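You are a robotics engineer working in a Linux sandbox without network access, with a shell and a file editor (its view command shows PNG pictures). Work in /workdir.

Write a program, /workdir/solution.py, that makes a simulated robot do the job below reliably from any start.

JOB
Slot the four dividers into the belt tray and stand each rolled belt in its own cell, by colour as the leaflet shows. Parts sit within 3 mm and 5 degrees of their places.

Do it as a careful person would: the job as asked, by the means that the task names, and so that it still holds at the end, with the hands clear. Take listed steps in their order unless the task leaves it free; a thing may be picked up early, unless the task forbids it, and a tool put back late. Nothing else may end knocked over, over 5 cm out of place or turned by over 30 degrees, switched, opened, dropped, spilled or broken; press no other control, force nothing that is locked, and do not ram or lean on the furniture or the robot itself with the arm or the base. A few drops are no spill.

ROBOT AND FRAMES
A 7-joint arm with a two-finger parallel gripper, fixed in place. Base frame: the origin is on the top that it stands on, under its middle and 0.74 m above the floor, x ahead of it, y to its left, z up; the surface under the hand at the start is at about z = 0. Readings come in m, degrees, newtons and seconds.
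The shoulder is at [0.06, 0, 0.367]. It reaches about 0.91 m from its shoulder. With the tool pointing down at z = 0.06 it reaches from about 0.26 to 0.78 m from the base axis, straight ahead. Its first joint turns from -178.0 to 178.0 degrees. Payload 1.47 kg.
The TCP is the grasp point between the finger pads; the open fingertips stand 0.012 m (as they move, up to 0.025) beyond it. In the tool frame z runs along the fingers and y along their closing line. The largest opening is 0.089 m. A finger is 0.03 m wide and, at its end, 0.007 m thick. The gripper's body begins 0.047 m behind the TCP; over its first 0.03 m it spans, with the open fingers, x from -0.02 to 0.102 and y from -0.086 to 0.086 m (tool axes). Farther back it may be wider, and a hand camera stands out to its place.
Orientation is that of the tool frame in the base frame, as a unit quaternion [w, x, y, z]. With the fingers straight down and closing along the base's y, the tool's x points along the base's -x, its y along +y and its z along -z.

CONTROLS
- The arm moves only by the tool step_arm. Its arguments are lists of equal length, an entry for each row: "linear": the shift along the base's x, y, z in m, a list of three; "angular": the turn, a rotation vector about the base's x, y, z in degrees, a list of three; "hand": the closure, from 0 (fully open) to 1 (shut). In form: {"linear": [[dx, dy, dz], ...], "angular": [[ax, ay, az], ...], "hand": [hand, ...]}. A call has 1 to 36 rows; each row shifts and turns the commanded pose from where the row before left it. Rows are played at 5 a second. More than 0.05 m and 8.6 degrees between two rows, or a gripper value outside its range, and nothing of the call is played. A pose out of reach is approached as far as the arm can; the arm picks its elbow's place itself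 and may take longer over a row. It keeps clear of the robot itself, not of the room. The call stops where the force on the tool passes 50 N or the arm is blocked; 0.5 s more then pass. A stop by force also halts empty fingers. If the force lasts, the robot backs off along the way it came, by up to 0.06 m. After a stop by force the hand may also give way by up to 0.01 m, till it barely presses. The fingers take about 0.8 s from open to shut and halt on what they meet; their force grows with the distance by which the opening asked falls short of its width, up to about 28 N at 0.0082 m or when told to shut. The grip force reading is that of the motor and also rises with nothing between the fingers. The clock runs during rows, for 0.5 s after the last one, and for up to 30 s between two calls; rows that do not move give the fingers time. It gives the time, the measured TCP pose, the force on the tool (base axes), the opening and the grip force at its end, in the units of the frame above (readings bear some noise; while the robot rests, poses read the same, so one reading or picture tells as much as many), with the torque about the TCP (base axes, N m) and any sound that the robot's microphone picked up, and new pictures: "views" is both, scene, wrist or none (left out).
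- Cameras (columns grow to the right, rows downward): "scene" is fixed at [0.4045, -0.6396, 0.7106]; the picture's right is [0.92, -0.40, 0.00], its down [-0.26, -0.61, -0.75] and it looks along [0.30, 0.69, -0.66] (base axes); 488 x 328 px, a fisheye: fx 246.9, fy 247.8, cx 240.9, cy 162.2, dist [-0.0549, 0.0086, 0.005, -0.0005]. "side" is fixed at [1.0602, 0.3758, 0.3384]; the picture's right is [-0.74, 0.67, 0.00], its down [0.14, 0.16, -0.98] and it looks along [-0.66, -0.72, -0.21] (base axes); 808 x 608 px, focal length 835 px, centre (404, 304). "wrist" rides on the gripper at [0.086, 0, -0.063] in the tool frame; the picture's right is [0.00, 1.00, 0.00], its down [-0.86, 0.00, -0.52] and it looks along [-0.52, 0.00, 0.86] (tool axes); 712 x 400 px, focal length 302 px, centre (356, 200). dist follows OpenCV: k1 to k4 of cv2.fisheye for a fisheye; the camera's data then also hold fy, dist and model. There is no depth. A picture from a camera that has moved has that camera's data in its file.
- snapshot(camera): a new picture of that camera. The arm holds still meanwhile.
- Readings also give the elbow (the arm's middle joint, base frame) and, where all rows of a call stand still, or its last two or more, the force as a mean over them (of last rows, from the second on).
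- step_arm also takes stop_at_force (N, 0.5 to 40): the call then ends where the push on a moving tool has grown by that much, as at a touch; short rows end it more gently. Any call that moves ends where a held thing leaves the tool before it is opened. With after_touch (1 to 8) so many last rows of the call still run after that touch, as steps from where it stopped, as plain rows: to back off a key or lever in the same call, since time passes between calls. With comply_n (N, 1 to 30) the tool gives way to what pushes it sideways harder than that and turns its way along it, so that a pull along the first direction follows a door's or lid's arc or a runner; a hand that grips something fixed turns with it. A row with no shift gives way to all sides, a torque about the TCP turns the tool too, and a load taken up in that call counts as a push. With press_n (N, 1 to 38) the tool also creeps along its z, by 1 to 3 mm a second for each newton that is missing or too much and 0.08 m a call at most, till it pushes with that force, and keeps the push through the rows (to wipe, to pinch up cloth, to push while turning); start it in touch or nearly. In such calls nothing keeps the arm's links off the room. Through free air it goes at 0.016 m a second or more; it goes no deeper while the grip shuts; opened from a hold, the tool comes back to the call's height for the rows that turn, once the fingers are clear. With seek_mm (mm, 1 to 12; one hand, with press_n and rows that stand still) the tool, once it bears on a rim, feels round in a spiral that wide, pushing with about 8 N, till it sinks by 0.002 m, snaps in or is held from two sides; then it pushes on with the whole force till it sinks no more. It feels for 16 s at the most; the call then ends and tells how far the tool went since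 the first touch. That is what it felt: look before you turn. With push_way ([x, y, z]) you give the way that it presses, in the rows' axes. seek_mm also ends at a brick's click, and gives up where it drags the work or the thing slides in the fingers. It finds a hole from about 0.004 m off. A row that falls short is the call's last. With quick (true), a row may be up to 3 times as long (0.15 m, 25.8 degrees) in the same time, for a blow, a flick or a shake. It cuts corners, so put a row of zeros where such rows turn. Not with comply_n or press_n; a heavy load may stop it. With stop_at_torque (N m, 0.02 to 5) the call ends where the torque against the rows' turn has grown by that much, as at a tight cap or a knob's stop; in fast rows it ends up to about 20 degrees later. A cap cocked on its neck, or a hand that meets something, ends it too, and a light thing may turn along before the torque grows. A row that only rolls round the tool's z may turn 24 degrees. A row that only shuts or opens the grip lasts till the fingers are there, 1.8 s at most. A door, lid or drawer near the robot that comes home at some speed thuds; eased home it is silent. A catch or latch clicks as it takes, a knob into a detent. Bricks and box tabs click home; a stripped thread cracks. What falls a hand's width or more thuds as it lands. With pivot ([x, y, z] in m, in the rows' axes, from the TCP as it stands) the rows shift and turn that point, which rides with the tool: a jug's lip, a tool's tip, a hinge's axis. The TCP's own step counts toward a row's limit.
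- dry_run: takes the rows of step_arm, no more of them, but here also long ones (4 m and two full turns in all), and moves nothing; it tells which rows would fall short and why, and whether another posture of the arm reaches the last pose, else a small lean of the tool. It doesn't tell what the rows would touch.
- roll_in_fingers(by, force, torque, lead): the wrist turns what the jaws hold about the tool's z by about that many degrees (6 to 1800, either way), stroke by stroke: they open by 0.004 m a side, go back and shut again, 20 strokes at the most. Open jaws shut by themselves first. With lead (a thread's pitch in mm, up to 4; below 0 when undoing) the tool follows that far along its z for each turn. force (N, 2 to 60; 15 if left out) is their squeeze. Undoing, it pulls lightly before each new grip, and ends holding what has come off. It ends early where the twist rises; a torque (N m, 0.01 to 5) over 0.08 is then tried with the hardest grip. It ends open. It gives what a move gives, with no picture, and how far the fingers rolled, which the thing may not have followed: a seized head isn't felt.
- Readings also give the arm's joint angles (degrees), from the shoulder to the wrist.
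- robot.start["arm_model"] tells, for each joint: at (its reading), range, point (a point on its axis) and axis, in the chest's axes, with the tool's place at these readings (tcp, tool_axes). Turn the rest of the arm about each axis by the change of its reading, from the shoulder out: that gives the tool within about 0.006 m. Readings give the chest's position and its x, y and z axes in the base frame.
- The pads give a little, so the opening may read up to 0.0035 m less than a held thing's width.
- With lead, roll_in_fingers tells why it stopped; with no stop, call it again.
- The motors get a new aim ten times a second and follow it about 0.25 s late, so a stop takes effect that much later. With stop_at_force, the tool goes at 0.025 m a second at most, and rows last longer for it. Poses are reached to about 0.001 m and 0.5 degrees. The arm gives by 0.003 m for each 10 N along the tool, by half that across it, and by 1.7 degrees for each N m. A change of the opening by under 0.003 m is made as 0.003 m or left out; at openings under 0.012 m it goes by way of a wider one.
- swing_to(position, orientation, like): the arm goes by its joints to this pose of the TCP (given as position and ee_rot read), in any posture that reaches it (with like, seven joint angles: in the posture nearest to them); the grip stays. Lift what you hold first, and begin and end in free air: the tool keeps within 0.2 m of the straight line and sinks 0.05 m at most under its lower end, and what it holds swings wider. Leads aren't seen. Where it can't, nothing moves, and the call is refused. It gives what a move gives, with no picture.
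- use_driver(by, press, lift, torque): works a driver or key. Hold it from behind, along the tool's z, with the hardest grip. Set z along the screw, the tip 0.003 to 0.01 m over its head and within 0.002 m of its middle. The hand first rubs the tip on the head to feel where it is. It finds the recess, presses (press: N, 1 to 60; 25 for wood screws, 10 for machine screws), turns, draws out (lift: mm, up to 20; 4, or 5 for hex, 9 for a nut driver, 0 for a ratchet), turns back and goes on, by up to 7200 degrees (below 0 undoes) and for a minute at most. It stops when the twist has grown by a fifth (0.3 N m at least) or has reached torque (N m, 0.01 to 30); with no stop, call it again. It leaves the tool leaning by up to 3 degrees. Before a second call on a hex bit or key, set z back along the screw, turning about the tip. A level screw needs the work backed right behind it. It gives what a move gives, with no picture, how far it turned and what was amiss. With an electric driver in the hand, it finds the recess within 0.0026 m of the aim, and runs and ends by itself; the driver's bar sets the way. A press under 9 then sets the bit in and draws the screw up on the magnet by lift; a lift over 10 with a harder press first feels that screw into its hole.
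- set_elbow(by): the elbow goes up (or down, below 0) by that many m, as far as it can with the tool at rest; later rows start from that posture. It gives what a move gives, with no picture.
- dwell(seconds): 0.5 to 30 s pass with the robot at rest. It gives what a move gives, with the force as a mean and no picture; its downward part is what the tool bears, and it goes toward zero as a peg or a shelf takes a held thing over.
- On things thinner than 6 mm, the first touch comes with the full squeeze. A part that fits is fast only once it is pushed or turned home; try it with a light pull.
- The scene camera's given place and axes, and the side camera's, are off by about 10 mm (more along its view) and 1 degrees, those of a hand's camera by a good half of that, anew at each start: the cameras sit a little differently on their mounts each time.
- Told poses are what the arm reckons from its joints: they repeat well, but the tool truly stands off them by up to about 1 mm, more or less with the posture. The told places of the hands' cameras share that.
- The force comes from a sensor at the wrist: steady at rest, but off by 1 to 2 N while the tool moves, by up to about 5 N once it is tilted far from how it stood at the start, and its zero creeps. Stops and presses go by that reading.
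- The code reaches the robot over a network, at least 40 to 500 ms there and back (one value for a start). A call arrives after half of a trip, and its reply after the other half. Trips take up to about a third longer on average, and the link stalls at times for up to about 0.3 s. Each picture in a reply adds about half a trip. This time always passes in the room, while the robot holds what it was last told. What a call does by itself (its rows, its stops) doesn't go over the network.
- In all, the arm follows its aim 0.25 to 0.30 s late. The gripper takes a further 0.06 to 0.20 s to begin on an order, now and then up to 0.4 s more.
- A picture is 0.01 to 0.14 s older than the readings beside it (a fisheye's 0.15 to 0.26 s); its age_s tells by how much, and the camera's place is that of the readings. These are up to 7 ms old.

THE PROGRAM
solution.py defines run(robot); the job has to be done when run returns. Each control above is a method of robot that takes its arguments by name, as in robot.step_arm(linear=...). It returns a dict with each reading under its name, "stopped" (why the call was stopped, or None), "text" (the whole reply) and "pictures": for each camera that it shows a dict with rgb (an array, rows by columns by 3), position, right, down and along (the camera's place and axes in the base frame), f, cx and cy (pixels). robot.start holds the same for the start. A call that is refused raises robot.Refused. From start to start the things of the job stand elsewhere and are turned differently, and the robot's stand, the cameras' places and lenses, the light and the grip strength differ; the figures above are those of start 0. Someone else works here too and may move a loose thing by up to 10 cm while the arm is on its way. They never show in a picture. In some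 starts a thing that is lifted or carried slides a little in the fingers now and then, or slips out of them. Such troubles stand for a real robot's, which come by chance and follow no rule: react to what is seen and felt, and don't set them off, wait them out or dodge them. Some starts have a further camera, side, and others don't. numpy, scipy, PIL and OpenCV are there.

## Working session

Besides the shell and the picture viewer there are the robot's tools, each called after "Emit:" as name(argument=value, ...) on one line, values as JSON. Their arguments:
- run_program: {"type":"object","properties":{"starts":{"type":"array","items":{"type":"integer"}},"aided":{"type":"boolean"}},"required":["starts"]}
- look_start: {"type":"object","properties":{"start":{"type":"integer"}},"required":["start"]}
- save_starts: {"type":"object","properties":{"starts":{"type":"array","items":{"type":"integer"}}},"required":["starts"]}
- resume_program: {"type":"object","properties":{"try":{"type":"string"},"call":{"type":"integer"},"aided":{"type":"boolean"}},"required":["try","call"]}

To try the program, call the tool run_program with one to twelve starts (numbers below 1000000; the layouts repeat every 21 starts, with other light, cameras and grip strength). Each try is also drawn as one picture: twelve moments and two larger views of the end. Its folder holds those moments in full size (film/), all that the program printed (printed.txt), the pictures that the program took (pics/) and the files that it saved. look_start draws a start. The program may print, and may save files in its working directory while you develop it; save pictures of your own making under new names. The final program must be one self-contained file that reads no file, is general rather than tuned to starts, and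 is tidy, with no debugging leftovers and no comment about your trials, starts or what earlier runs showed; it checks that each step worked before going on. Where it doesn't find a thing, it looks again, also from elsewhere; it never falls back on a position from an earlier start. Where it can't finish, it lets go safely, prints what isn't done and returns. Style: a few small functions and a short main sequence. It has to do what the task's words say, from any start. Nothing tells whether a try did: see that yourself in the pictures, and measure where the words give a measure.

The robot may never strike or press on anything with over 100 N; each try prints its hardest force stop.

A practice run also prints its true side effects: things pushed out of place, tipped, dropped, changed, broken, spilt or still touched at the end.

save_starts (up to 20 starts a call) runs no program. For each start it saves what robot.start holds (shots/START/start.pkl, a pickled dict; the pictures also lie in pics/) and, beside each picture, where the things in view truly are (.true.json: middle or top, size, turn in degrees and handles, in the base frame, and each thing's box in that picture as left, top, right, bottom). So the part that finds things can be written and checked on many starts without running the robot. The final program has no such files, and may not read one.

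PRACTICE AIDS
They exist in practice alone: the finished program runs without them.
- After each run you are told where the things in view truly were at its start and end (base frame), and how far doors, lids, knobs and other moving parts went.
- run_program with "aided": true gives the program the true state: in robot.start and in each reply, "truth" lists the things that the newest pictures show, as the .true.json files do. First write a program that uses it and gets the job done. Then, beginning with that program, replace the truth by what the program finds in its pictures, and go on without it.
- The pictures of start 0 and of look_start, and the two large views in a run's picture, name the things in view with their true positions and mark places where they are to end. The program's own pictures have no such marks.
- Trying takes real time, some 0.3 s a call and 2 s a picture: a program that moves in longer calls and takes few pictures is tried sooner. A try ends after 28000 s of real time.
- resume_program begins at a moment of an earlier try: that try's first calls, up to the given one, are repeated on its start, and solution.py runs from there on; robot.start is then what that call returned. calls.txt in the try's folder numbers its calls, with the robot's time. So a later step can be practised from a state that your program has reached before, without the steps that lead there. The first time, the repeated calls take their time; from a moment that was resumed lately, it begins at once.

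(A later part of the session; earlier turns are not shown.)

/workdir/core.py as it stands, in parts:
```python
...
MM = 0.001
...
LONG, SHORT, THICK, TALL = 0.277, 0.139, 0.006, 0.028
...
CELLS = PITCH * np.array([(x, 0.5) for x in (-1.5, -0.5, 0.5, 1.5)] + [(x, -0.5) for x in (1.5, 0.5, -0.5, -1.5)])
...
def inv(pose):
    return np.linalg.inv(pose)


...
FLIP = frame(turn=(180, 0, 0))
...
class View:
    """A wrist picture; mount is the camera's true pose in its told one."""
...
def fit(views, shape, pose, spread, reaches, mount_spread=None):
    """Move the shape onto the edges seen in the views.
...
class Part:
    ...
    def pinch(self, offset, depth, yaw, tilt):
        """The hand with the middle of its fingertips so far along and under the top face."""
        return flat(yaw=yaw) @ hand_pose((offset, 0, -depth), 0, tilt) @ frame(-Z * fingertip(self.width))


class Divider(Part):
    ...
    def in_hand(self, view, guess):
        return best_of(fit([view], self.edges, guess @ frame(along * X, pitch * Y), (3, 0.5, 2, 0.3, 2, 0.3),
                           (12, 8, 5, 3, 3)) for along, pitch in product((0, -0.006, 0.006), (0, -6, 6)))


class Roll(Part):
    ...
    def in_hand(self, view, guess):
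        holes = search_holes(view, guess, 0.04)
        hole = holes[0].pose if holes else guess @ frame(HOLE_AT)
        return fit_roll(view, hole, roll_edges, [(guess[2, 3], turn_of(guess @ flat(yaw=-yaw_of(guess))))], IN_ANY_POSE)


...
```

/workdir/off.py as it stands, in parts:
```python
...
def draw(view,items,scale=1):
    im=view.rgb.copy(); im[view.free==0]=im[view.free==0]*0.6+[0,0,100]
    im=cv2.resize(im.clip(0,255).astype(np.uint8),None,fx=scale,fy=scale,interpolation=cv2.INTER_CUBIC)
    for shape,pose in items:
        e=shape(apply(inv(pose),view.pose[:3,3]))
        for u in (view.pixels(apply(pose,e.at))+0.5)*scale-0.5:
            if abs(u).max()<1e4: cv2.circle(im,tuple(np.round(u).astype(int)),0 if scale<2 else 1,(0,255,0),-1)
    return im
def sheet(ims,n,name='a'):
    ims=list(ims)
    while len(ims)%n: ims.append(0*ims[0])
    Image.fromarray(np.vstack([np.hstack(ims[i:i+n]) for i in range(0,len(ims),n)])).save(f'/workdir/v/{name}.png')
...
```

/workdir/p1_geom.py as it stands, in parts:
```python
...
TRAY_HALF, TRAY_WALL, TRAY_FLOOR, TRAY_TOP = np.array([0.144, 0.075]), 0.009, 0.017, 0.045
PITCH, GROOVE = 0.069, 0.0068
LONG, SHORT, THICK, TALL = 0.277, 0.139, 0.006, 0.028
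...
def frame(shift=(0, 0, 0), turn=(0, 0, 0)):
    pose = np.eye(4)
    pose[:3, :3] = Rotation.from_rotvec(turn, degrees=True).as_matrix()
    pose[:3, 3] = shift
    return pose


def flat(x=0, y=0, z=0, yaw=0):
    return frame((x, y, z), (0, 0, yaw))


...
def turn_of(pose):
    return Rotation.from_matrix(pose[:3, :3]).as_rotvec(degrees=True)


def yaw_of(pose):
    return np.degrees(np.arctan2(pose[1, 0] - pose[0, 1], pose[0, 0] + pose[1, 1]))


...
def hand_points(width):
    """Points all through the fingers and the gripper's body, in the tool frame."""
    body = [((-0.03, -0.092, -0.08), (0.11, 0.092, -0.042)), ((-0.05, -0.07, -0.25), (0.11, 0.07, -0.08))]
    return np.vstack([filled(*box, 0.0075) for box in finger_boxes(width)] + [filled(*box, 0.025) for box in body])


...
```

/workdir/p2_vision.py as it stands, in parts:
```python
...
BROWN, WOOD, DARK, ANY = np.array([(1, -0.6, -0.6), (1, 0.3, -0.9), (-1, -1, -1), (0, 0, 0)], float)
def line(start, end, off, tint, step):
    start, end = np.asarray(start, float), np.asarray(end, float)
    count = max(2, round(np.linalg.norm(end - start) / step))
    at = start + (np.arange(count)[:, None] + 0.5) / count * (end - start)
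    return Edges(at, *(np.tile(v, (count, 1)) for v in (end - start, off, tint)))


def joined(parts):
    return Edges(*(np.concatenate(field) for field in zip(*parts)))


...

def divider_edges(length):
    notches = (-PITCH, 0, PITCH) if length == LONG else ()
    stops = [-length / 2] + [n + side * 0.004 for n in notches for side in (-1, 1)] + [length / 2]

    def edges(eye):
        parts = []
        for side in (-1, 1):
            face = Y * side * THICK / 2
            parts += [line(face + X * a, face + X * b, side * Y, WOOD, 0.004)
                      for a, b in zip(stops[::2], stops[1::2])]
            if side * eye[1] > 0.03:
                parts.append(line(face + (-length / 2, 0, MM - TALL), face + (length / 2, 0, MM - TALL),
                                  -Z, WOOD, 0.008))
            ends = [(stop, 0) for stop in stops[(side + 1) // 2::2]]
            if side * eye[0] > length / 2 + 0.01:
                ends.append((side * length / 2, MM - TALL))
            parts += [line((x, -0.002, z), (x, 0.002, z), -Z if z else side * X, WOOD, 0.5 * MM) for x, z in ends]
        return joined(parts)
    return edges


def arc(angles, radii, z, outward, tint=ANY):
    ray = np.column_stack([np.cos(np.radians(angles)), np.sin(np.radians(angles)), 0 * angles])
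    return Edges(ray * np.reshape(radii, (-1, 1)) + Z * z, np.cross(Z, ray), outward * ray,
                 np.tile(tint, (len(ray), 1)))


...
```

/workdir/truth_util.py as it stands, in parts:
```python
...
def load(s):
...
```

```bash
cd /workdir && cat p5_bench.py p6_job.py
```

```text
# ---------------------------------------------------------------- the bench

CRUISE = 0.18


class Bench:
    """What is known of the things on the table, and the hand's ways among them."""

    def __init__(self, arm):
        self.arm, self.tray, self.board, self.white = arm, None, None, None
        self.parts = [Divider("long divider", LONG, 0, 0)] + [
            Divider(f"{name} short divider", SHORT, x, 90)
            for name, x in (("left", -PITCH), ("middle", 0), ("right", PITCH))]
        self.held = self.grasp = None

    def blocks(self, without=None):
        blocks = ROBOT_STAND + [Block(frame(), (9, 9), 0)]
        if self.tray is not None:
            blocks += [Block(self.tray @ frame(n * (d - TRAY_WALL / 2) + Z * TRAY_TOP),
                             (abs(n) * TRAY_WALL / 2 + t * h)[:2], 0) for n, t, d, h in rectangle_sides(TRAY_HALF)]
        if self.board is not None:
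            blocks += [Block(raised(self.board, BOARD_TOP), BOARD_HALF, 0),
                       Block(leaflet_plane(self.board, -0.006) @ flat(y=0.155), (0.28, 0.16), 0)]
        return blocks + [part for part in self.parts if part.pose is not None and part is not without]

    def has_room(self, hands, points, room, without=None):
        return distance(self.blocks(without), np.vstack([apply(hand, points) for hand in hands])) > room

    def over_tray(self, pose):
        return (abs(apply(inv(self.tray), pose[:3, 3])[:2]) < TRAY_HALF).all()

    def way_to(self, goal):
        """Up, across and down to the goal, clear of everything."""
        points = hand_points(self.arm.width)
        if self.held:
            points = np.vstack([points, apply(inv(self.grasp), self.held.body())])
        for height in np.arange(CRUISE, 0.36, 0.03):
            up, over = (raised(hand, max(0, height - hand[2, 3])) for hand in (self.arm.aim, goal))
            if self.has_room([up] + route(up, over), points, 0.02):
                break
        return route(self.arm.aim, up) + route(up, over) + route(over, goal)

    def travel(self, goals, beyond=None):
        """Go to the first goal that the arm can get to, and from which it could go on; gives its number."""
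        arm = self.arm
        arm.rise_to(CRUISE)
        arm.raise_elbow()
        for fresh in (abs(arm.reply["joint angles"][4]) > 100, True):
            if fresh:
                arm.unwind(bearing(self.tray))
            for number, goal in enumerate(goals[:8]):
                way = self.way_to(goal)
                if arm.can_follow(way + ([beyond[number]] if beyond else [])):
                    if not arm.play(way):
                        raise Trouble("the hand was stopped on its way")
                    return number
        raise Trouble("the hand can't get there")

    def look_from(self, hands):
        points = hand_points(self.arm.width)
        self.travel([hand for hand in hands if in_reach(hand, 25) and self.has_room([hand], points, 0.02)])
        return self.arm.look()

    def look_down_at(self, point, height, yaw=None):
        yaw = yaw_of(self.arm.aim @ FLIP) if yaw is None else yaw
        return self.look_from(camera_on(point, yaw + turn, height, tilt) for tilt in (31, 15, 45, 0)
                              for turn in (0, -45, 45, -90, 90, -135, 135))

    # ---- the tray, the board and the leaflet

    def find_tray(self):
        """Look round until the tray is in view."""
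        first = bearing(self.arm.aim if self.tray is None else self.tray)
        for way in wrap(first + np.array([0, 45, -45, 90, -90, 135, -135])).clip(-140, 140):
            self.arm.unwind(way)
            found = search_tray(self.arm.look())
            if found.quality > 0.55:
                facing = bearing(found.pose) - 90 if self.tray is None else yaw_of(self.tray)
                return self.move_tray(facing_like(on_table(found.pose), facing))
        raise Trouble("the tray isn't to be seen")

    def move_tray(self, pose):
        for part in self.parts:
            if part.pose is not None and self.tray is not None and self.over_tray(part.pose):
                part.pose = pose @ inv(self.tray) @ part.pose
        self.tray = pose

    def track_tray(self, views):
        found = fit(views, tray_edges, on_table(self.tray), (3, 3, 1, 0, 0, 1), (12, 8, 5, 3, 2))
        if found.quality < 0.4:
            return False
        self.move_tray(found.pose)
        return True

    def calibrate(self):
        """Find how the camera sits on the hand from views all round the tray; gives the view of the whole board."""
        middle, facing = apply(self.tray, 0.04 * Z), yaw_of(self.tray) + 90
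        views = [self.look_down_at(middle, 0.38, facing)]
        nearest = facing + 90 * round(wrap(bearing(self.tray) - facing) / 90)
        for turn in (None, -90, 0, 90):
            if turn is not None:
                views.append(self.look_from(camera_on(middle, nearest + turn, far) for far in (0.23, 0.3)))
            found = fit(views, tray_edges, self.tray, (8, 8, 0, 0, 0, 1), (14, 9, 5, 3, 2), (5, 5, 5, 0.6, 0.6, 0.6))
            self.tray, self.arm.mount = found.pose, inv(views[0].told) @ views[0].pose
        if found.quality < 0.7:
            self.arm.mount = frame()
            raise Trouble("the views of the tray don't agree")
        views[0].remount(self.arm.mount)
        return views[0]

    def read_leaflet(self, overview):
        """Find the board and its leaflet, and learn from this which belt goes where."""
        found = search_board(overview)
        if found.quality < 0.3:
            raise Trouble("the board isn't to be seen")
        for turn, x in product((0, 180), (0.135, 0.05, 0.2)):
            self.board = facing_like(found.pose, yaw_of(self.tray) + turn)
            spot, facing = apply(self.board, (x, 0.177, 0.055)), yaw_of(self.board) - 90
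            view = self.look_from(camera_on(spot, facing + way, 0.25) for way in (0, -20, 20, -40, 40, -70, 70))
            panel = search_panel(view, self.board)
            self.white, colours = read_panel(view, panel.pose) if panel.quality > 0.6 else (None, None)
            if colours:
                self.tray = facing_like(self.tray, yaw_of(self.board))
                self.parts += [Roll(colour, cell) for colour, cell in zip(colours, CELLS) if colour]
                return
        raise Trouble("the leaflet isn't to be read")

    # ---- the parts

    def holes(self, view):
        """The hole of each colour's roll in the view."""
        plane = level_planes(view, BOARD_TOP + ROLL_TALL, 180)[0]
        return {list(HUES)[hue_misfits(ring_colour(view, hole.pose), self.white)[:-1].argmin()]: hole.pose
                for hole in search_holes(view, plane, min(0.55, 2 * view.pose[2, 3]))[::-1]
                if apply(inv(self.board), hole.pose[:3, 3])[1] < BOARD_HALF[1]}

    def scan(self, view):
        """Note the rolls in the view, and search it for any dividers whose place isn't known."""
        holes = self.holes(view)
        for roll in self.parts[4:]:
            if roll.colour in holes and (roll.pose is None or gap(roll.pose, holes[roll.colour])[0] > 0.015):
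                roll.pose = holes[roll.colour]
        for length in (LONG, SHORT):
            missing = [part for part in self.parts[:4] if part.pose is None and part.length == length]
            fits = [missing[0].standing(view, guess.pose) for guess in search_dividers(view, length)] if missing else []
            for found in sorted(fits, key=lambda found: -found.quality):
                if missing and found.quality > 0.62 and self.has_room([found.pose], missing[0].body() * (1, 0, 0), MM):
                    missing.pop(0).pose = found.pose

    def measure(self, part, view):
        """The pose of a part that stands about where it was, or None."""
        if isinstance(part, Divider):
            found = part.standing(view, part.pose)
        else:
            hole = self.holes(view).get(part.colour)
            if hole is None:
                return None
            floors, shape = ((TRAY_FLOOR,), roll_top_edges) if self.over_tray(hole) else ((BOARD_TOP, 0), roll_edges)
            found = fit_roll(view, hole, shape, [(floor + ROLL_TALL, 0 * Z) for floor in floors], STANDING)
            if found.quality < 0.78:
                leans = [(floors[0] + 0.031, 22 * flat(yaw=way)[:3, 0]) for way in range(0, 360, 30)]
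                leaning = fit_roll(view, hole, shape, leans, IN_ANY_POSE)
                found = leaning if leaning.quality > found.quality + 0.05 else found
        return found.pose if found.quality > 0.6 else None

    def stations(self):
        """Views over the board and the table round it."""
        for x, y, turn in ((-0.22, -0.08, 0), (0.22, -0.08, 0), (0, 0, 0), (-0.3, -0.05, 90), (0.25, -0.05, 90),
                           (0, -0.2, 90)):
            yield self.look_down_at(apply(self.board, (x, y, 0.04)), 0.3, yaw_of(self.board) + 90 + turn)

    def take_stock(self, overview):
        self.scan(overview)
        stations = self.stations()
        for _ in range(2):
            if any(part.pose is None for part in self.parts):
                self.scan(next(stations))

    def confirm(self, part):
        """Look closely at where the part was last seen; True if it is there or thereabouts."""
        for _ in range(3):
            if part.pose is None:
                return False
            last = part.pose
            view = self.look_down_at(last[:3, 3], 0.19)
            part.pose = self.measure(part, view)
            if part.pose is not None and gap(last, part.pose)[0] < 0.03:
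                return True
            self.scan(view)
        return False

    def locate(self, part):
        stations = self.stations()
        while not self.confirm(part):
            view = next(stations, None)
            if view is None:
                raise Trouble(f"the {part.name} isn't to be seen")
            self.scan(view)


# ---------------------------------------------------------------- the job

HOVER = 0.05
SPARE_SPOTS = ((0, 0.09, BOARD_TOP), (-0.2, -0.05, BOARD_TOP), (0.2, -0.02, BOARD_TOP), (-0.1, -0.2, 0), (0, -0.2, 0))
NUDGES = MM * np.array([(0, 0), (0, 0), (0.6, 0), (-0.6, 0), (0, 0.5), (0, -0.5), (0.7, 0.6), (-0.7, -0.6),
                        (0.7, -0.6), (-0.7, 0.6), (1.3, 0), (-1.3, 0), (0, 1.1), (0, -1.1)])


def above(part_pose, grasp):
    return part_pose @ flat(z=HOVER) @ grasp


def spare_places(bench, part):
    """Free places on the table where the part can be stood, in several turns."""
    places = [bench.board @ flat(x, y, z + part.tall, yaw) for (x, y, z), yaw in product(SPARE_SPOTS, range(0, 360, 90))]
    return [place for place in places if bench.has_room([place], part.body() * (1, 1, 0) - Z * 0.01, 0.008, part)]


def plans(bench, part):
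    """Grips that take the part to its seat, then those that take it to a spare place, each with that place."""
    points = np.vstack([hand_points(part.width), hand_points(part.opening)])

    def works(pose, hand):
        return in_reach(pose @ hand) and in_reach(above(pose, hand)) and bench.has_room([pose @ hand], points, MM, part)

    grips = [grip for grip in sorted(part.grips(), key=lambda grip: grip.cost) if works(part.pose @ grip.lean, grip.hand)]
    found = []
    for places, most in (([raised(bench.tray @ seat, part.drop) for seat in part.seats], 4), (spare_places(bench, part), 8)):
        for grip in grips:
            if len(found) < most and all(gap(grip.lean @ grip.hand, other.lean @ other.hand)[1] > 14 for other, _ in found):
                handiest = sorted(places, key=lambda place: abs(twist(place @ grip.hand)))
                found += islice(((grip, place) for place in handiest if works(place, grip.hand)), 1)
    return found


def pick_up(bench, part):
    """Take the part and lift it; gives where it is to go."""
    arm = bench.arm
    arm.grip(part.opening)
    bench.locate(part)
    options = plans(bench, part)
    grip, place = options[bench.travel([above(part.pose @ grip.lean, grip.hand) for grip, _ in options],
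                                       [part.pose @ grip.lean @ grip.hand for grip, _ in options])]
    planned, part.pose = part.pose, bench.measure(part, arm.look())
    if part.pose is None or (np.array(gap(planned, part.pose)) > (0.006, 8)).any():
        raise Trouble(f"the {part.name} has moved")
    hover, hand = above(part.pose @ grip.lean, grip.hand), part.pose @ grip.lean @ grip.hand
    arm.move(hover)
    reached = arm.move(hand, 0.005, stop_at_force=6)
    if reached:
        arm.grip(0)
    if not reached or not -0.004 < arm.width - part.width < 0.008:
        arm.grip(part.opening)
        arm.move(hover)
        raise Trouble(f"the fingers missed the {part.name}")
    bench.held, bench.grasp, part.pose = part, grip.hand, None
    arm.move(hover, 0.01)
    return place


def sight_in(bench, part, place):
    """Hover over the place and measure the held part and the tray; gives the hand's pose for setting it down."""
    arm, seat = bench.arm, inv(bench.tray) @ place
    for _ in range(3):
        if arm.width < part.width - 0.004:
            bench.held = None
            raise Trouble(f"the {part.name} slipped out")
        hover = above(place, bench.grasp)
        arm.move(hover, 0.02) if gap(arm.aim, hover)[0] < 0.03 else bench.travel([hover])
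        view = arm.look()
        found = part.in_hand(view, view.tool @ inv(bench.grasp))
        if found.quality < 0.4:
            continue
        bench.grasp = inv(found.pose) @ view.tool
        if not bench.over_tray(place):
            return place @ bench.grasp
        view.cover(apply(found.pose, part.body()))
        if bench.track_tray([view]):
            return bench.tray @ seat @ bench.grasp
        bench.find_tray()
        place = bench.tray @ seat
    raise Trouble(f"the {part.name} and the tray aren't to be seen together")


def slot_in(bench, divider, place):
    """Lower the divider into its grooves, feeling for them, and press it home."""
    arm, seat = bench.arm, inv(bench.tray) @ place
    for nudge in NUDGES:
        goal = sight_in(bench, divider, bench.tray @ seat)
        goal = goal @ inv(bench.grasp) @ flat(*nudge) @ bench.grasp
        arm.settle(raised(goal, TALL + 0.002))
        goal = frame(arm.aim[:3, 3] - raised(goal, TALL + 0.002)[:3, 3]) @ goal
        if arm.move(raised(goal, TALL - 0.003), MM, stop_at_force=3):
            for wiggle in NUDGES[1:6]:
                arm.move(raised(goal @ flat(*wiggle), -0.003), 0.002, stop_at_force=8)
                if arm.tool[2, 3] < goal[2, 3] + 0.003:
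                    return
        arm.rise_to(goal[2, 3] + HOVER, 0.01)
    raise Trouble(f"the {divider.name} doesn't go in")


def set_down(bench, part, place):
    """Lower the part until it stands, or until the fingertips are just over the tray's rim."""
    arm, seat = bench.arm, inv(bench.tray) @ raised(place, -part.drop * bench.over_tray(place))
    for _ in range(3):
        goal = sight_in(bench, part, bench.tray @ seat)
        lowest = apply(goal, hand_points(part.width))[:, 2].min()
        goal = raised(goal, max(-MM, TRAY_TOP + MM - lowest) if bench.over_tray(place) else -MM)
        arm.move(raised(goal, 0.035))
        arm.move(raised(goal, 0.008), 0.005, stop_at_force=4) and arm.move(goal, 0.002, stop_at_force=4)
        if arm.tool[2, 3] < goal[2, 3] + 0.006:
            return
        arm.rise_to(goal[2, 3] + HOVER, 0.01)
    raise Trouble(f"the {part.name} doesn't go down")


def let_go(bench):
    arm, part = bench.arm, bench.held
    arm.grip(part.opening)
    bench.held, part.pose = None, arm.tool @ inv(bench.grasp)
    arm.move(raised(arm.aim, HOVER), 0.015)


def is_home(bench, part):
    return part.pose is not None and (np.array(part.error(bench.tray)) < (0.0015, 3)).all()


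def inspect(bench, parts):
    """Measure the tray and these parts in it from two sides."""
    spot = np.mean([apply(bench.tray, part.seats[0][:3, 3]) for part in parts], 0)
    facing = yaw_of(bench.tray) + 45 + 90 * round(wrap(bearing(bench.tray) - yaw_of(bench.tray) - 90) / 90)
    views = [bench.look_from(camera_on(spot, facing + turn, far) for far in (0.2, 0.26, 0.32)) for turn in (0, 90)]
    if not bench.track_tray(views):
        bench.find_tray()
        raise Trouble("the tray has moved")
    for part in parts:
        if isinstance(part, Roll):
            part.pose = bench.measure(part, views[0])
        if part.pose is not None:
            found = fit(views, part.edges, part.pose, (2, 2, 2, 1, 1, 1), (6, 4, 3, 2))
            part.pose = found.pose if found.quality > 0.4 else None


def put_home(bench, part):
    """Pick, place and check the part until it sits in its seat."""
    for _ in range(8):
        try:
            place = pick_up(bench, part) if bench.held is None else bench.tray @ part.seats[0]
            (slot_in if isinstance(part, Divider) and bench.over_tray(place) else set_down)(bench, part, place)
            let_go(bench)
            if bench.over_tray(place):
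                inspect(bench, [part])
            if is_home(bench, part):
                return
        except Trouble as trouble:
            print(f"Trying again: {trouble}.")
    raise Trouble(f"the {part.name} doesn't sit in its place")


def run(robot):
    bench = Bench(Arm(robot))
    try:
        bench.find_tray()
        overview = bench.calibrate()
        bench.read_leaflet(overview)
        bench.take_stock(overview)
        for part in bench.parts:
            put_home(bench, part)
        inspect(bench, bench.parts)
    except Trouble as trouble:
        print(f"Stopped: {trouble}.")
    print("Not done:", [part.name for part in bench.parts if not is_home(bench, part)])
```

```bash
cd /workdir && cat devrun.py hooks.py rec.py off.py build.sh solution.py; nproc; free -g
```

```text
"""Runs core.run with a trace of the main steps in trace.txt and all calls in log.pkl."""
import sys, time, pickle, traceback, functools, shutil
sys.path.insert(0,'/workdir')
import numpy as np, core as C
from rec import Recorder
np.set_printoptions(suppress=True,precision=2,linewidth=200)
def P(p):
    return 'None' if p is None else '[%.1f %.1f %.1f y%.1f t%.1f]'%(*(p[:3,3]*1000),C.yaw_of(p),C.tilt_of(p))
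def H(p): return P(p@C.FLIP)
def run(robot):
    r=Recorder(robot); out=open('trace.txt','w'); S={'b':None}; t0=time.process_time(); shutil.copy('/workdir/core.py','core_used.py')
    def say(*a):
        b=S['b']; print('%3d %5.0fs'%(len(r.log)-1,b.arm.reply['time_s'] if b else 0),*a,file=out,flush=True)
    def rel(p): 
        b=S['b']; return P(None if p is None else C.inv(b.tray)@p)
    def hook(owner,name,after=None,before=None):
        f=getattr(owner,name)
        @functools.wraps(f)
        def g(*a,**k):
            if before: before(*a,**k)
            try: v=f(*a,**k)
            except C.Trouble as e:
                if not getattr(e,'said',0): say('  TROUBLE in',name,':',e); e.said=1
                raise
            if after: after(v,*a,**k)
            return v
        setattr(owner,name,g)
    hook(C.Bench,'__init__',lambda v,b,*a:S.update(b=b))
    exec(open('/workdir/hooks.py').read(),dict(globals(),**locals()))
    try: C.run(r)
    except BaseException: traceback.print_exc(file=out); traceback.print_exc(limit=-2)
    finally:
        say('cpu %.0f'%(time.process_time()-t0)); r.save(); out.close()
B=C.Bench
hook(B,'find_tray',lambda v,b:say('find_tray',P(b.tray)))
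hook(B,'calibrate',lambda v,b:say('calibrate',P(b.tray),b.arm.mount[:3,3]*1000,C.turn_of(b.arm.mount)))
hook(B,'read_leaflet',lambda v,b,*a:say('leaflet',rel(b.board),[p.name[:3] for p in b.parts[4:]]))
hook(B,'scan',lambda v,b,*a:say('scan',*[p.name[:3]+('-' if p.pose is None else str((C.apply(C.inv(b.tray),p.pose[:3,3])[:2]*1000).astype(int))) for p in b.parts]))
hook(B,'measure',lambda v,b,p,*a:say('  measure',p.name,rel(v),'q%.2f'%S['q']))
hook(B,'track_tray',lambda v,b,*a:say('  tray',v,P(b.tray),'q%.2f'%S['q']))
hook(B,'travel',lambda v,b,*a:v and say('  travel took option',v))
hook(C,'fit',lambda v,*a:S.update(q=v.quality))
hook(C,'best_of',lambda v,*a:S.update(q=v.quality))
hook(C,'put_home',None,lambda b,p:say('== PART',p.name))
def _g(v,b,p):
    say('  plans',len(v),*['(%.1f %s l%.0f %s)'%(g.cost,H(g.hand),C.tilt_of(g.lean),'seat' if b.over_tray(pl) else 'spare') for g,pl in v[:2]])
hook(C,'plans',_g)
hook(C.Arm,'unwind',lambda v,a,w:say('  unwind',a.reply['joint angles']))
hook(C,'pick_up',lambda v,b,p:say('  picked w',b.arm.width,b.arm.reply['ft_force'],b.arm.reply['joint angles']))
def _h(v,p,view,guess):
    d=C.inv(guess)@v.pose; say('  in_hand d',d[:3,3]*1000,C.turn_of(d),'q%.2f'%v.quality) if v.pose is not None else say('  in_hand none')
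hook(C.Divider,'in_hand',_h); hook(C.Roll,'in_hand',_h)
hook(C.Arm,'settle',lambda v,a,g:say('  settle',(a.tool-g)[:3,3]*1000))
def _p(v,a,poses,**k):
    if not v or 'stop_at_force' in k: say('    play',v,k.get('stop_at_force',''),'dz %.1f'%((a.tool-poses[-1])[2,3]*1000),a.reply['ft_force'],a.reply['ft_torque'],(a.reply['stopped'] or '')[:50] or ('' if v else 'SHORT'))
hook(C.Arm,'play',_p)
hook(C,'sight_in'); hook(C,'slot_in'); hook(C,'set_down'); hook(B,'locate')
def _i(v,b,parts):
    for p in parts:
        if p.pose is None: say('  inspect',p.name,'NONE'); continue
        seat=min(p.seats,key=lambda s:C.gap(b.tray@s,p.pose)[1]); d=C.inv(b.tray@seat)@p.pose
        say('  inspect',p.name,d[:3,3]*1000,C.turn_of(d),'q%.2f'%S['q'] if len(parts)==1 else '', 'ok' if C.is_home(b,p) else 'OFF')
hook(C,'inspect',_i)
import pickle, time
class Budget(BaseException): pass
class Recorder:
    """Wraps the robot and keeps every call and reply."""
    def __init__(s, robot, most=900):
        s._r=robot; s.start=robot.start; s.Refused=robot.Refused; s.log=[('start',{},robot.start)]; s.most=most; s.t0=time.time()
    def __getattr__(s,name):
        f=getattr(s._r,name)
        def call(**k):
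            if len(s.log)>s.most or time.time()-s.t0>1200: raise Budget()
            r=f(**k); s.log.append((name,k,r)); return r
        return call
    def save(s): pickle.dump(s.log,open('log.pkl','wb'))
import pickle,sys,time
from core import *
from PIL import Image
np.set_printoptions(suppress=True,precision=2,linewidth=200)
def tagged(run):
    log=pickle.load(open(f'/workdir/runs/{run}/log.pkl','rb'))
    truth={}
    for n,k,r in log:
        for t in r.get('truth',[]): truth[t['name'] if t['name']!='short divider' else 's%.2f%.2f'%tuple(t['centre'][:2])]=t
    return [(r['tag'],r) for n,k,r in log if r.get('tag')],truth
def draw(view,items,scale=1):
    im=view.rgb.copy(); im[view.free==0]=im[view.free==0]*0.6+[0,0,100]
    im=cv2.resize(im.clip(0,255).astype(np.uint8),None,fx=scale,fy=scale,interpolation=cv2.INTER_CUBIC)
    for shape,pose in items:
        e=shape(apply(inv(pose),view.pose[:3,3]))
        for u in (view.pixels(apply(pose,e.at))+0.5)*scale-0.5:
            if abs(u).max()<1e4: cv2.circle(im,tuple(np.round(u).astype(int)),0 if scale<2 else 1,(0,255,0),-1)
    return im
def sheet(ims,n,name='a'):
    ims=list(ims)
    while len(ims)%n: ims.append(0*ims[0])
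    Image.fromarray(np.vstack([np.hstack(ims[i:i+n]) for i in range(0,len(ims),n)])).save(f'/workdir/v/{name}.png')
def err(pose,t):
    return np.r_[(pose[:2,3]-t['centre'][:2])*1000,wrap(2*(yaw_of(pose)-t['yaw']))/2]
#!/bin/bash
cd /workdir; cat p1_geom.py <(echo; echo) p2_vision.py p3_arm.py p4_parts.py p5_bench.py p6_job.py > core.py
python3 -c "import core" && wc -l core.py
import sys; sys.path.insert(0,'/workdir')
from devrun import run
2
               total        used        free      shared  buff/cache   available
Mem:               3           0           3           0           0           3
Swap:              0           0           0
```

```bash
cd /workdir && ls runs/ && grep -n -m 30 -A 22 "PART long" runs/010_start1/trace.txt | cut -c1-170 | head -40; cat t6.py | head -40
```

```text
003_start1
004_start1
005_start1
006_start1
007_start2
007_start3
007_start4
007_start7
007_start8
007_start9
008_start2
009_start1
010_start1
7: 24    56s == PART long divider
8- 28    63s   measure long divider [0.3 139.9 37.2 y180.0 t0.0] q0.87
9- 28    63s   plans 4 (7.5 [0.0 0.0 8.0 y0.0 t0.0] l6 seat) (7.5 [-0.0 -0.0 8.0 y180.0 t0.0] l6 seat)
10- 32    72s   measure long divider [-0.2 140.1 39.6 y-180.0 t0.0] q0.84
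11- 34    76s     play True 6 dz 0.4 [-0.2, -0.2, -0.2] [0.03, -0.03, -0.01] 
12- 36    80s   picked w 0.006 [0.0, -0.1, -0.4] [26.7, 28.3, 21.4, 125.2, -32.0, 27.3, -16.2]
13- 40    86s   in_hand d [-1.28  0.25 -0.53] [0.01 5.8  0.15] q0.75
14- 40    86s   tray True [254.9 369.3 0.1 y-90.0 t0.0] q0.93
15- 44    92s   settle [-0.24  0.43  0.55]
16- 45    94s     play True 3 dz 0.8 [0.0, -0.3, -0.2] [0.05, 0.01, 0.0] 
17- 46    97s     play False 8 dz 16.9 [-0.2, -0.6, 0.9] [-0.15, 0.0, -0.03] stopped in row 9: the force on the tool changed by
18- 47    98s     play False 8 dz 16.8 [0.0, -0.2, 0.1] [0.08, 0.0, 0.0] stopped in row 3: the force on the tool changed by
19- 48    99s     play False 8 dz 17.0 [-0.1, -0.3, 0.3] [0.12, -0.01, 0.01] stopped in row 3: the force on the tool changed by
20- 49   101s     play False 8 dz 16.9 [-0.1, -0.4, 0.9] [-0.01, 0.04, 0.01] stopped in row 3: the force on the tool changed by
21- 50   102s     play False 8 dz 16.9 [0.0, -0.2, 0.6] [0.13, 0.03, 0.03] stopped in row 3: the force on the tool changed by
22- 53   106s   in_hand d [-0.17 -0.09 -0.17] [ 0.   -0.02 -0.07] q0.71
23- 53   106s   tray True [254.9 369.5 0.1 y-90.0 t0.0] q0.92
24- 54   107s   settle [-0.01  0.06 -0.43]
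25- 55   109s     play True 3 dz 0.0 [0.0, 1.1, 0.1] [0.03, 0.03, -0.02] 
26- 56   112s     play False 8 dz 16.7 [0.2, 0.1, 0.8] [-0.14, -0.02, 0.02] stopped in row 9: the force on the tool changed by
27- 57   114s     play False 8 dz 16.6 [0.3, 0.0, 0.6] [-0.12, 0.04, 0.01] stopped in row 3: the force on the tool changed by
28- 58   115s     play False 8 dz 16.8 [-0.1, 0.0, 1.6] [0.1, 0.02, -0.01] stopped in row 3: the force on the tool changed by
29- 59   116s     play False 8 dz 16.7 [0.2, 0.2, 0.0] [0.23, 0.04, 0.0] stopped in row 3: the force on the tool changed by
from off import *
M=pickle.load(open('mounts.pkl','rb'))
def hue(c,w):
    r,g,b=c/w; return np.array([r-g,g-b])/max(r,g,b)
for s in (2,3,4,7,8,9):
    R,truth=tagged(f'007_start{s}'); D=dict(R[::-1])
    v=View(D['leaf'],M[s]); B=flat(*truth['belt board']['centre'][:2],0,truth['belt board']['yaw'])
    t=time.time(); f=search_panel(v,B)
    rgb,sh,_=v.plan(f.pose@flat(y=-0.042),(0.06,0.003),MM); w=np.median(rgb[sh],0)
    cs=[ring_colour(v,f.pose@flat(x*PITCH*PRINT_SCALE,y*PITCH*PRINT_SCALE),np.array((0.012,0.015,0.018))*PRINT_SCALE) for y in(.5,-.5) for x in (-1.5,-.5,.5,1.5)]
    print(s,round(f.quality,2),round(time.time()-t,1),w/w[1],' '.join(str(hue(c,w)) for c in cs),np.array([(c/w).max() for c in cs])[-2:])
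    v=View(D['over'],M[s])
    rgb,sh,_=v.plan(B@flat(y=0.06,z=0.011),(0.3,0.01),2*MM); m=np.median(rgb[sh],0)
    out={}
    for g in search_rolls(v):
        if g.quality>3.5:
            n=min((k for k in truth if 'roll' in k),key=lambda k:gap(g.pose,frame(truth[k]['centre']))[0]).split()[0]
            out[n]=hue(ring_colour(v,g.pose),w)
    print('   over       ',m/m[1]/(w/w[1]),' '.join(str(out.get(k)) for k in 'purple brown red yellow blue green white'.split()))
    out={}
    for tag,r in R:
        if tag in HUES:
            v=View(r,M[s]); c=np.array(truth[tag+' belt roll']['centre'])+[0,0,0.017]
            g=min(search_rolls(v),key=lambda f:gap(f.pose,frame(c))[0]); out[tag]=hue(ring_colour(v,g.pose),w)
    print('   close                       ',' '.join(str(out.get(k)) for k in 'purple brown red yellow blue green white'.split()))
```

View /workdir/v/a.png

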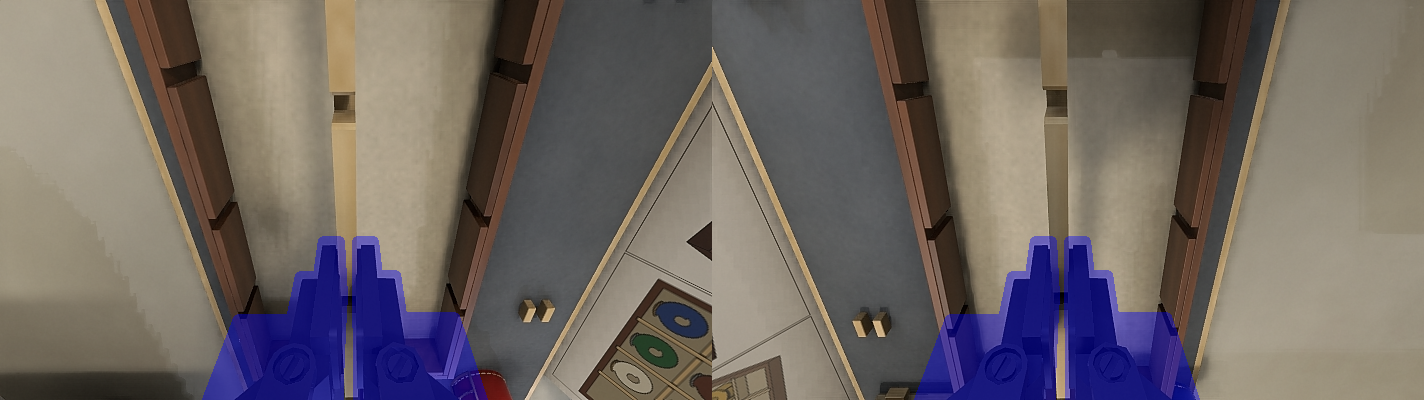

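```bash
cd /workdir && cat > t7.py <<'E'
from off import *
log=pickle.load(open('runs/010_start1/log.pkl','rb'))
M=frame(np.array((2.85,-1.02,-2.14))*MM,(-.2,.06,.51))
pics=[i for i,(n,k,r) in enumerate(log) if r.get('pictures')]
print(pics[:14],len(pics))
for i in (32,40):
    r=log[i][2]; print(i,[ (t['name'],t['centre'],t['size'],t.get('yaw')) for t in r['truth'] if t['name']=='long divider'], r['position'])
print(log[40][2]['truth'][0].keys())
d=Divider('l',LONG,0,0)
v=View(log[40][2],M)
g=d.pinch(0,0.017,0,0)
guess=v.tool@inv(g)
ims=[]
for pitch in (0,6):
    f=fit([v],d.edges,guess@frame(turn=pitch*Y),(3,.5,2,.3,2,.3),(12,8,5,3,3))
    e=inv(guess)@f.pose; print(e[:3,3]*1000,turn_of(e),f.quality)
    ims.append(draw(v,[(d.edges,f.pose)],3)[:,900:1200])
ims.append(draw(v,[],3)[:,900:1200]); ims.append(draw(v,[(d.edges,guess)],3)[:,900:1200])
sheet(ims,4)
E
python3 t7.py
```

```text
[0, 2, 5, 9, 13, 17, 21, 24, 28, 32, 40, 53, 63, 76] 79
32 [('long divider', [0.395, 0.37, 0.025], [0.277, 0.006, 0.028], -90.0)] [0.3885, 0.3685, 0.0954]
40 [('long divider', [0.255, 0.37, 0.08], [0.277, 0.006, 0.028], -90.0)] [0.255, 0.3697, 0.1031]
dict_keys(['name', 'centre', 'size', 'yaw', 'tilt', 'foot_top_z'])
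[ 0.01 -0.01  0.85] [-0.    0.37  0.  ] 0.7491814411271458
[-1.27  0.25 -0.51] [0.01 5.78 0.16] 0.7453068894926066
```

View /workdir/v/a.png

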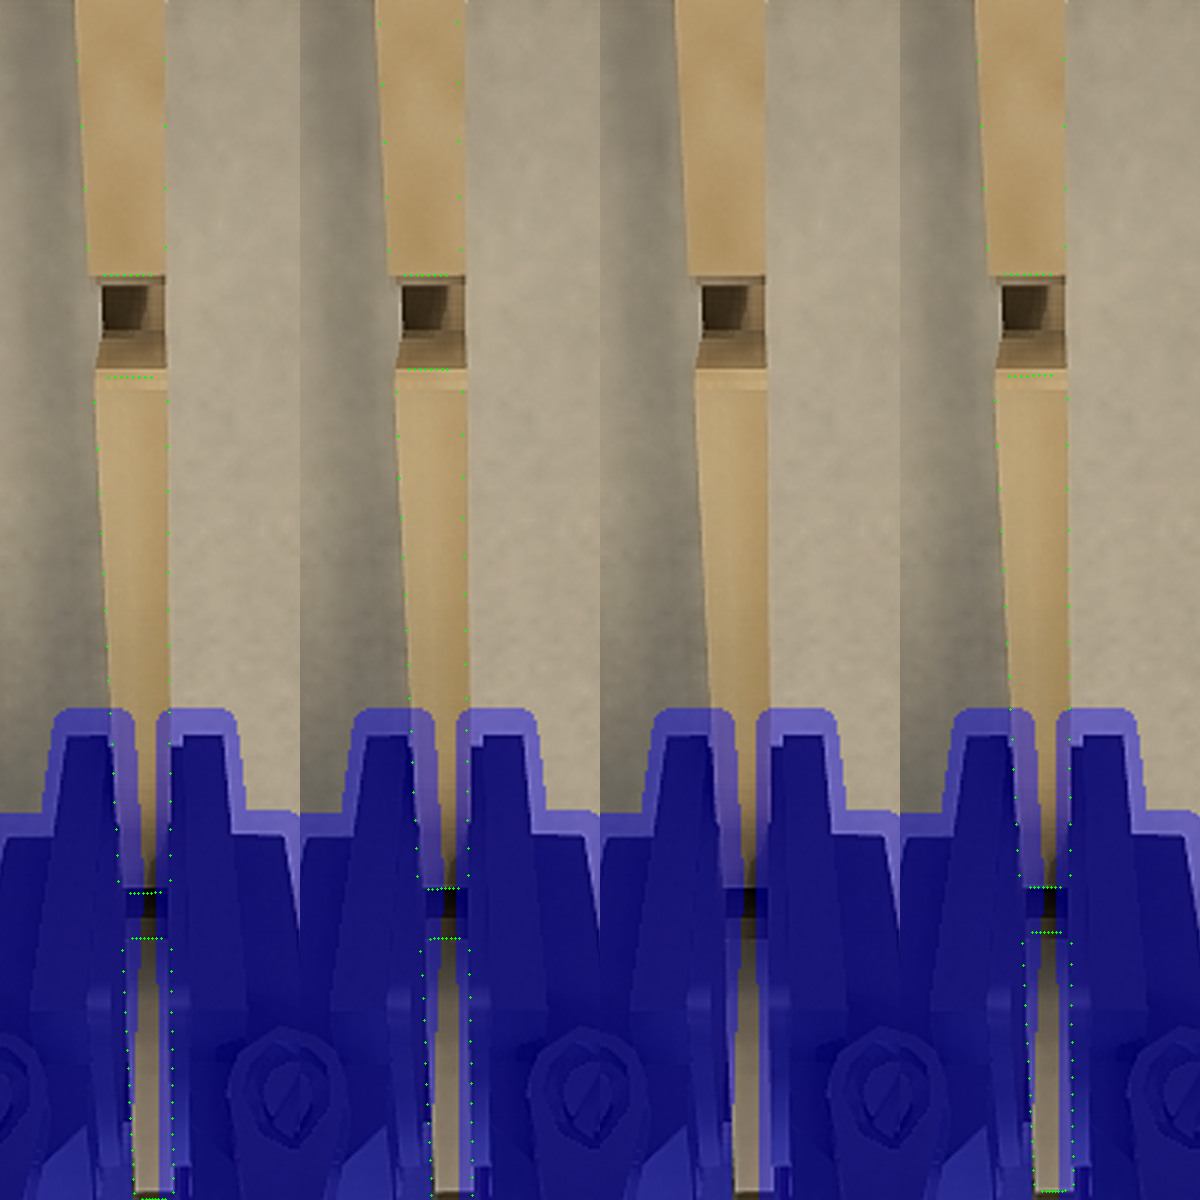

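```bash
cd /workdir && python3 - <<'E'
import re
s=open('p2_vision.py').read()
a=s.index('def divider_edges'); b=s.index('def arc(')
s=s[:a]+'''def divider_edges(length):
    notches = (-PITCH, 0, PITCH) if length == LONG else ()
    stops = [-length / 2] + [n + side * NOTCH_MOUTH for n in notches for side in (-1, 1)] + [length / 2]

    def edges(eye):
        parts, across = [], []
        for side in (-1, 1):
            face = Y * side * THICK / 2
            parts += [line(face + X * a, face + X * b, side * Y, WOOD, 0.003)
                      for a, b in zip(stops[::2], stops[1::2])]
            if side * eye[1] > 0.03:
                parts.append(line(face + (-length / 2, 0, MM - TALL), face + (length / 2, 0, MM - TALL),
                                  -Z, WOOD, 0.008))
            across.append((side * length / 2, 0, side * X, WOOD))
            if side * eye[0] > length / 2 + 0.01:
                across.append((side * length / 2, MM - TALL, -Z, WOOD))
        for notch in notches:
            near = np.sign(eye[0] - notch)
            across += [(notch + near * NOTCH_MOUTH, 0, -near * X, -DARK),
                       (notch - near * GROOVE / 2, -0.0023, near * X, -DARK)]
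        return joined(parts + [line((x, -0.002, z), (x, 0.002, z), off, tint, 0.5 * MM) for x, z, off, tint in across])
    return edges


'''+s[b:]
open('p2_vision.py','w').write(s)
s=open('p1_geom.py').read()
s=s.replace("PITCH, GROOVE = 0.069, 0.0068","PITCH, GROOVE, NOTCH_MOUTH = 0.069, 0.0068, 0.0046")
s=s.replace('''    body = [((-0.03, -0.092, -0.08), (0.11, 0.092, -0.042)), ((-0.05, -0.07, -0.25), (0.11, 0.07, -0.08))]''','''    span = max(0.058, width / 2 + 0.044)
    body = [((-0.03, -span, -0.08), (0.11, span, -0.042)), ((-0.05, -0.06, -0.25), (0.11, 0.06, -0.08))]''')
open('p1_geom.py','w').write(s)
E
./build.sh; grep -n "in_hand\|PART\|plans\|picked" runs/010_start1/trace.txt | cut -c1-150 | awk 'NR<6||NR>28' | head -60
python3 - <<'E'
import json,glob
z=set()
for f in glob.glob('/workdir/shots/*/pics/*.true.json')+glob.glob('/workdir/shots/*/*.true.json'):
    d=json.load(open(f)); d=d if isinstance(d,list) else d.get('things',d)
    for t in d:
        if 'divider' in t['name']: z.add((t['name'],t['centre'][2],t.get('tilt')))
print(z)
E
```

```text
1071 core.py
7: 24    56s == PART long divider
9: 28    63s   plans 4 (7.5 [0.0 0.0 8.0 y0.0 t0.0] l6 seat) (7.5 [-0.0 -0.0 8.0 y180.0 t0.0] l6 seat)
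12: 36    80s   picked w 0.006 [0.0, -0.1, -0.4] [26.7, 28.3, 21.4, 125.2, -32.0, 27.3, -16.2]
13: 40    86s   in_hand d [-1.28  0.25 -0.53] [0.01 5.8  0.15] q0.75
22: 53   106s   in_hand d [-0.17 -0.09 -0.17] [ 0.   -0.02 -0.07] q0.71
219:319   509s   in_hand d [-0.02 -0.03  0.06] [ 0.    0.06 -0.02] q0.74
228:331   527s   in_hand d [ 0.   -0.03  0.03] [0.   0.06 0.03] q0.74
237:343   546s   in_hand d [-0.04 -0.07 -0.02] [-0.    0.18  0.04] q0.74
242:351   557s   in_hand d [ 0.   -0.02  0.  ] [0.   0.03 0.02] q0.72
251:364   576s   in_hand d [ 0.22 -0.01  0.08] [ 0.   0.3 -0. ] q0.73
258:380   605s == PART left short divider
260:385   611s   plans 5 (0.0 [17.5 0.0 11.0 y-0.0 t15.0] l0 seat) (1.5 [-24.0 -0.0 8.0 y180.0 t0.0] l0 seat)
263:394   629s   picked w 0.006 [0.4, -0.3, -1.0] [85.2, 71.2, -33.7, 52.5, 20.4, 57.1, 63.4]
264:399   636s   in_hand d [ 0.81 -0.03  0.06] [ 0.    0.25 -0.  ] q0.94
271:418   665s == PART middle short divider
273:423   671s   plans 4 (0.0 [17.5 0.0 11.0 y-0.0 t15.0] l0 seat) (0.0 [-17.5 -0.0 11.0 y180.0 t15.0] l0 seat)
276:431   688s   picked w 0.006 [0.3, -0.5, -0.8] [94.4, 53.0, -36.0, 91.8, 22.2, 38.3, 54.5]
277:437   696s   in_hand d [ 0.15 -0.04  0.05] [ 0.    0.36 -0.  ] q0.91
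284:453   722s == PART right short divider
286:458   729s   plans 4 (0.0 [17.5 0.0 11.0 y-0.0 t15.0] l0 seat) (0.0 [-17.5 -0.0 11.0 y180.0 t15.0] l0 seat)
289:466   746s   picked w 0.006 [0.5, -0.5, -1.3] [94.4, 63.1, -40.8, 75.4, 29.0, 47.8, 54.6]
290:472   755s   in_hand d [-0.18 -0.02  0.14] [ 0.    0.07 -0.  ] q0.96
297:487   780s == PART purple belt
299:492   786s   plans 8 (0.9 [0.0 0.0 14.1 y-26.0 t0.0] l0 seat) (0.9 [-0.0 -0.0 14.1 y154.0 t0.0] l0 seat)
302:500   802s   picked w 0.0463 [0.2, -0.8, -1.9] [48.6, -5.7, -15.0, 169.0, -4.8, 16.6, -57.3]
303:504   808s   in_hand d [ 0.58  0.81 -0.42] [-0.04  0.19  0.6 ] q0.85
310:517   829s == PART brown belt
312:522   835s   plans 8 (0.9 [0.0 0.0 14.1 y-26.0 t0.0] l0 seat) (0.9 [-0.0 -0.0 14.1 y154.0 t0.0] l0 seat)
315:530   851s   picked w 0.0463 [0.5, -0.9, -1.8] [75.3, 55.5, 2.6, 69.6, -2.4, 55.0, -131.0]
316:534   857s   in_hand d [ 0.08  1.02 -0.37] [0.   0.15 2.4 ] q0.77
323:547   878s == PART red belt
325:552   885s   plans 8 (0.9 [0.0 0.0 14.1 y-26.0 t0.0] l0 seat) (1.2 [0.0 0.0 14.1 y-11.0 t0.0] l0 seat)
328:561   903s   picked w 0.0468 [0.4, -0.9, -1.5] [35.2, 6.5, -8.8, 153.6, 3.0, 20.0, -127.3]
329:565   908s   in_hand d [ 0.23  0.85 -0.63] [ 0.17  0.02 -4.64] q0.73
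337:583   935s   plans 0
341:590   949s   plans 0
345:597   960s   plans 0
349:604   972s   plans 0
353:611   984s   plans 0
357:618   995s   plans 0
361:625  1007s   plans 0
{('long divider', 0.025, 0), ('short divider', 0.025, 0)}
```

```bash
cd /workdir && cat > t8.py <<'E'
from off import *
log=pickle.load(open('runs/010_start1/log.pkl','rb'))
M=frame(np.array((2.85,-1.02,-2.14))*MM,(-.2,.06,.51))
ims=[]
for i,name,yaw in ((504,'purple',0),(534,'brown',180),(565,'red',0)):
    r=log[i][2]; v=View(r,M); t=[t for t in r['truth'] if name in t['name']][0]
    tp=flat(*t['centre'][:2],t['centre'][2]+0.0175,t['yaw'])@flat(-0.002,0.0008)
    print(name,t, (inv(v.tool)@tp)[:3,3]*1000, yaw_of(inv(v.tool@FLIP)@tp))
    roll=Roll(name,CELLS[0])
    f=roll.in_hand(v,tp); e=inv(tp)@f.pose; print('  ',e[:3,3]*1000,turn_of(e),f.quality)
    f2=fit([v],roll_top_edges,tp,(1,1,1,.5,.5,3),(4,3,2,2)); e=inv(tp)@f2.pose; print('  ',e[:3,3]*1000,turn_of(e),f2.quality)
    ims+= [draw(v,[],3)[500:1150,700:1400],draw(v,[(roll_edges,f.pose)],3)[500:1150,700:1400]]
sheet([ims[i] for i in (0,2,4,1,3,5)],3)
E
python3 t8.py
```

```text
purple {'name': 'purple belt roll', 'centre': [0.288, 0.486, 0.085], 'size': [0.051, 0.047, 0.035], 'yaw': -151.0, 'tilt': 0, 'foot_top_z': [0.067, 0.102]} [ 0.69 -0.2  14.2 ] 26.22865596534874
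   [-0.06  0.9  -0.26] [-0.05  0.29  0.45] 0.8255364373023347
   [0.26 0.69 0.1 ] [-0.04 -0.04  0.3 ] 0.8355987542747998
brown {'name': 'brown belt roll', 'centre': [0.289, 0.416, 0.084], 'size': [0.051, 0.047, 0.035], 'yaw': -151.0, 'tilt': 0, 'foot_top_z': [0.067, 0.102]} [ 0.05 -0.7  14.8 ] 26.3805550867754
   [-0.43  0.44  0.15] [ 0.14 -0.1  -1.65] 0.740010992355964
   [-0.19  0.38  0.4 ] [-0.02 -0.06  0.19] 0.7980458675238928
red {'name': 'red belt roll', 'centre': [0.288, 0.348, 0.084], 'size': [0.051, 0.047, 0.035], 'yaw': -152.0, 'tilt': 0, 'foot_top_z': [0.067, 0.102]} [ 0.29 -0.18 14.9 ] 25.222275342000074
   [-0.06  0.8   0.17] [ 0.12  0.34 -2.64] 0.7213524573609478
   [0.14 0.8  0.47] [-0.05  0.01  0.64] 0.791645031812271
```

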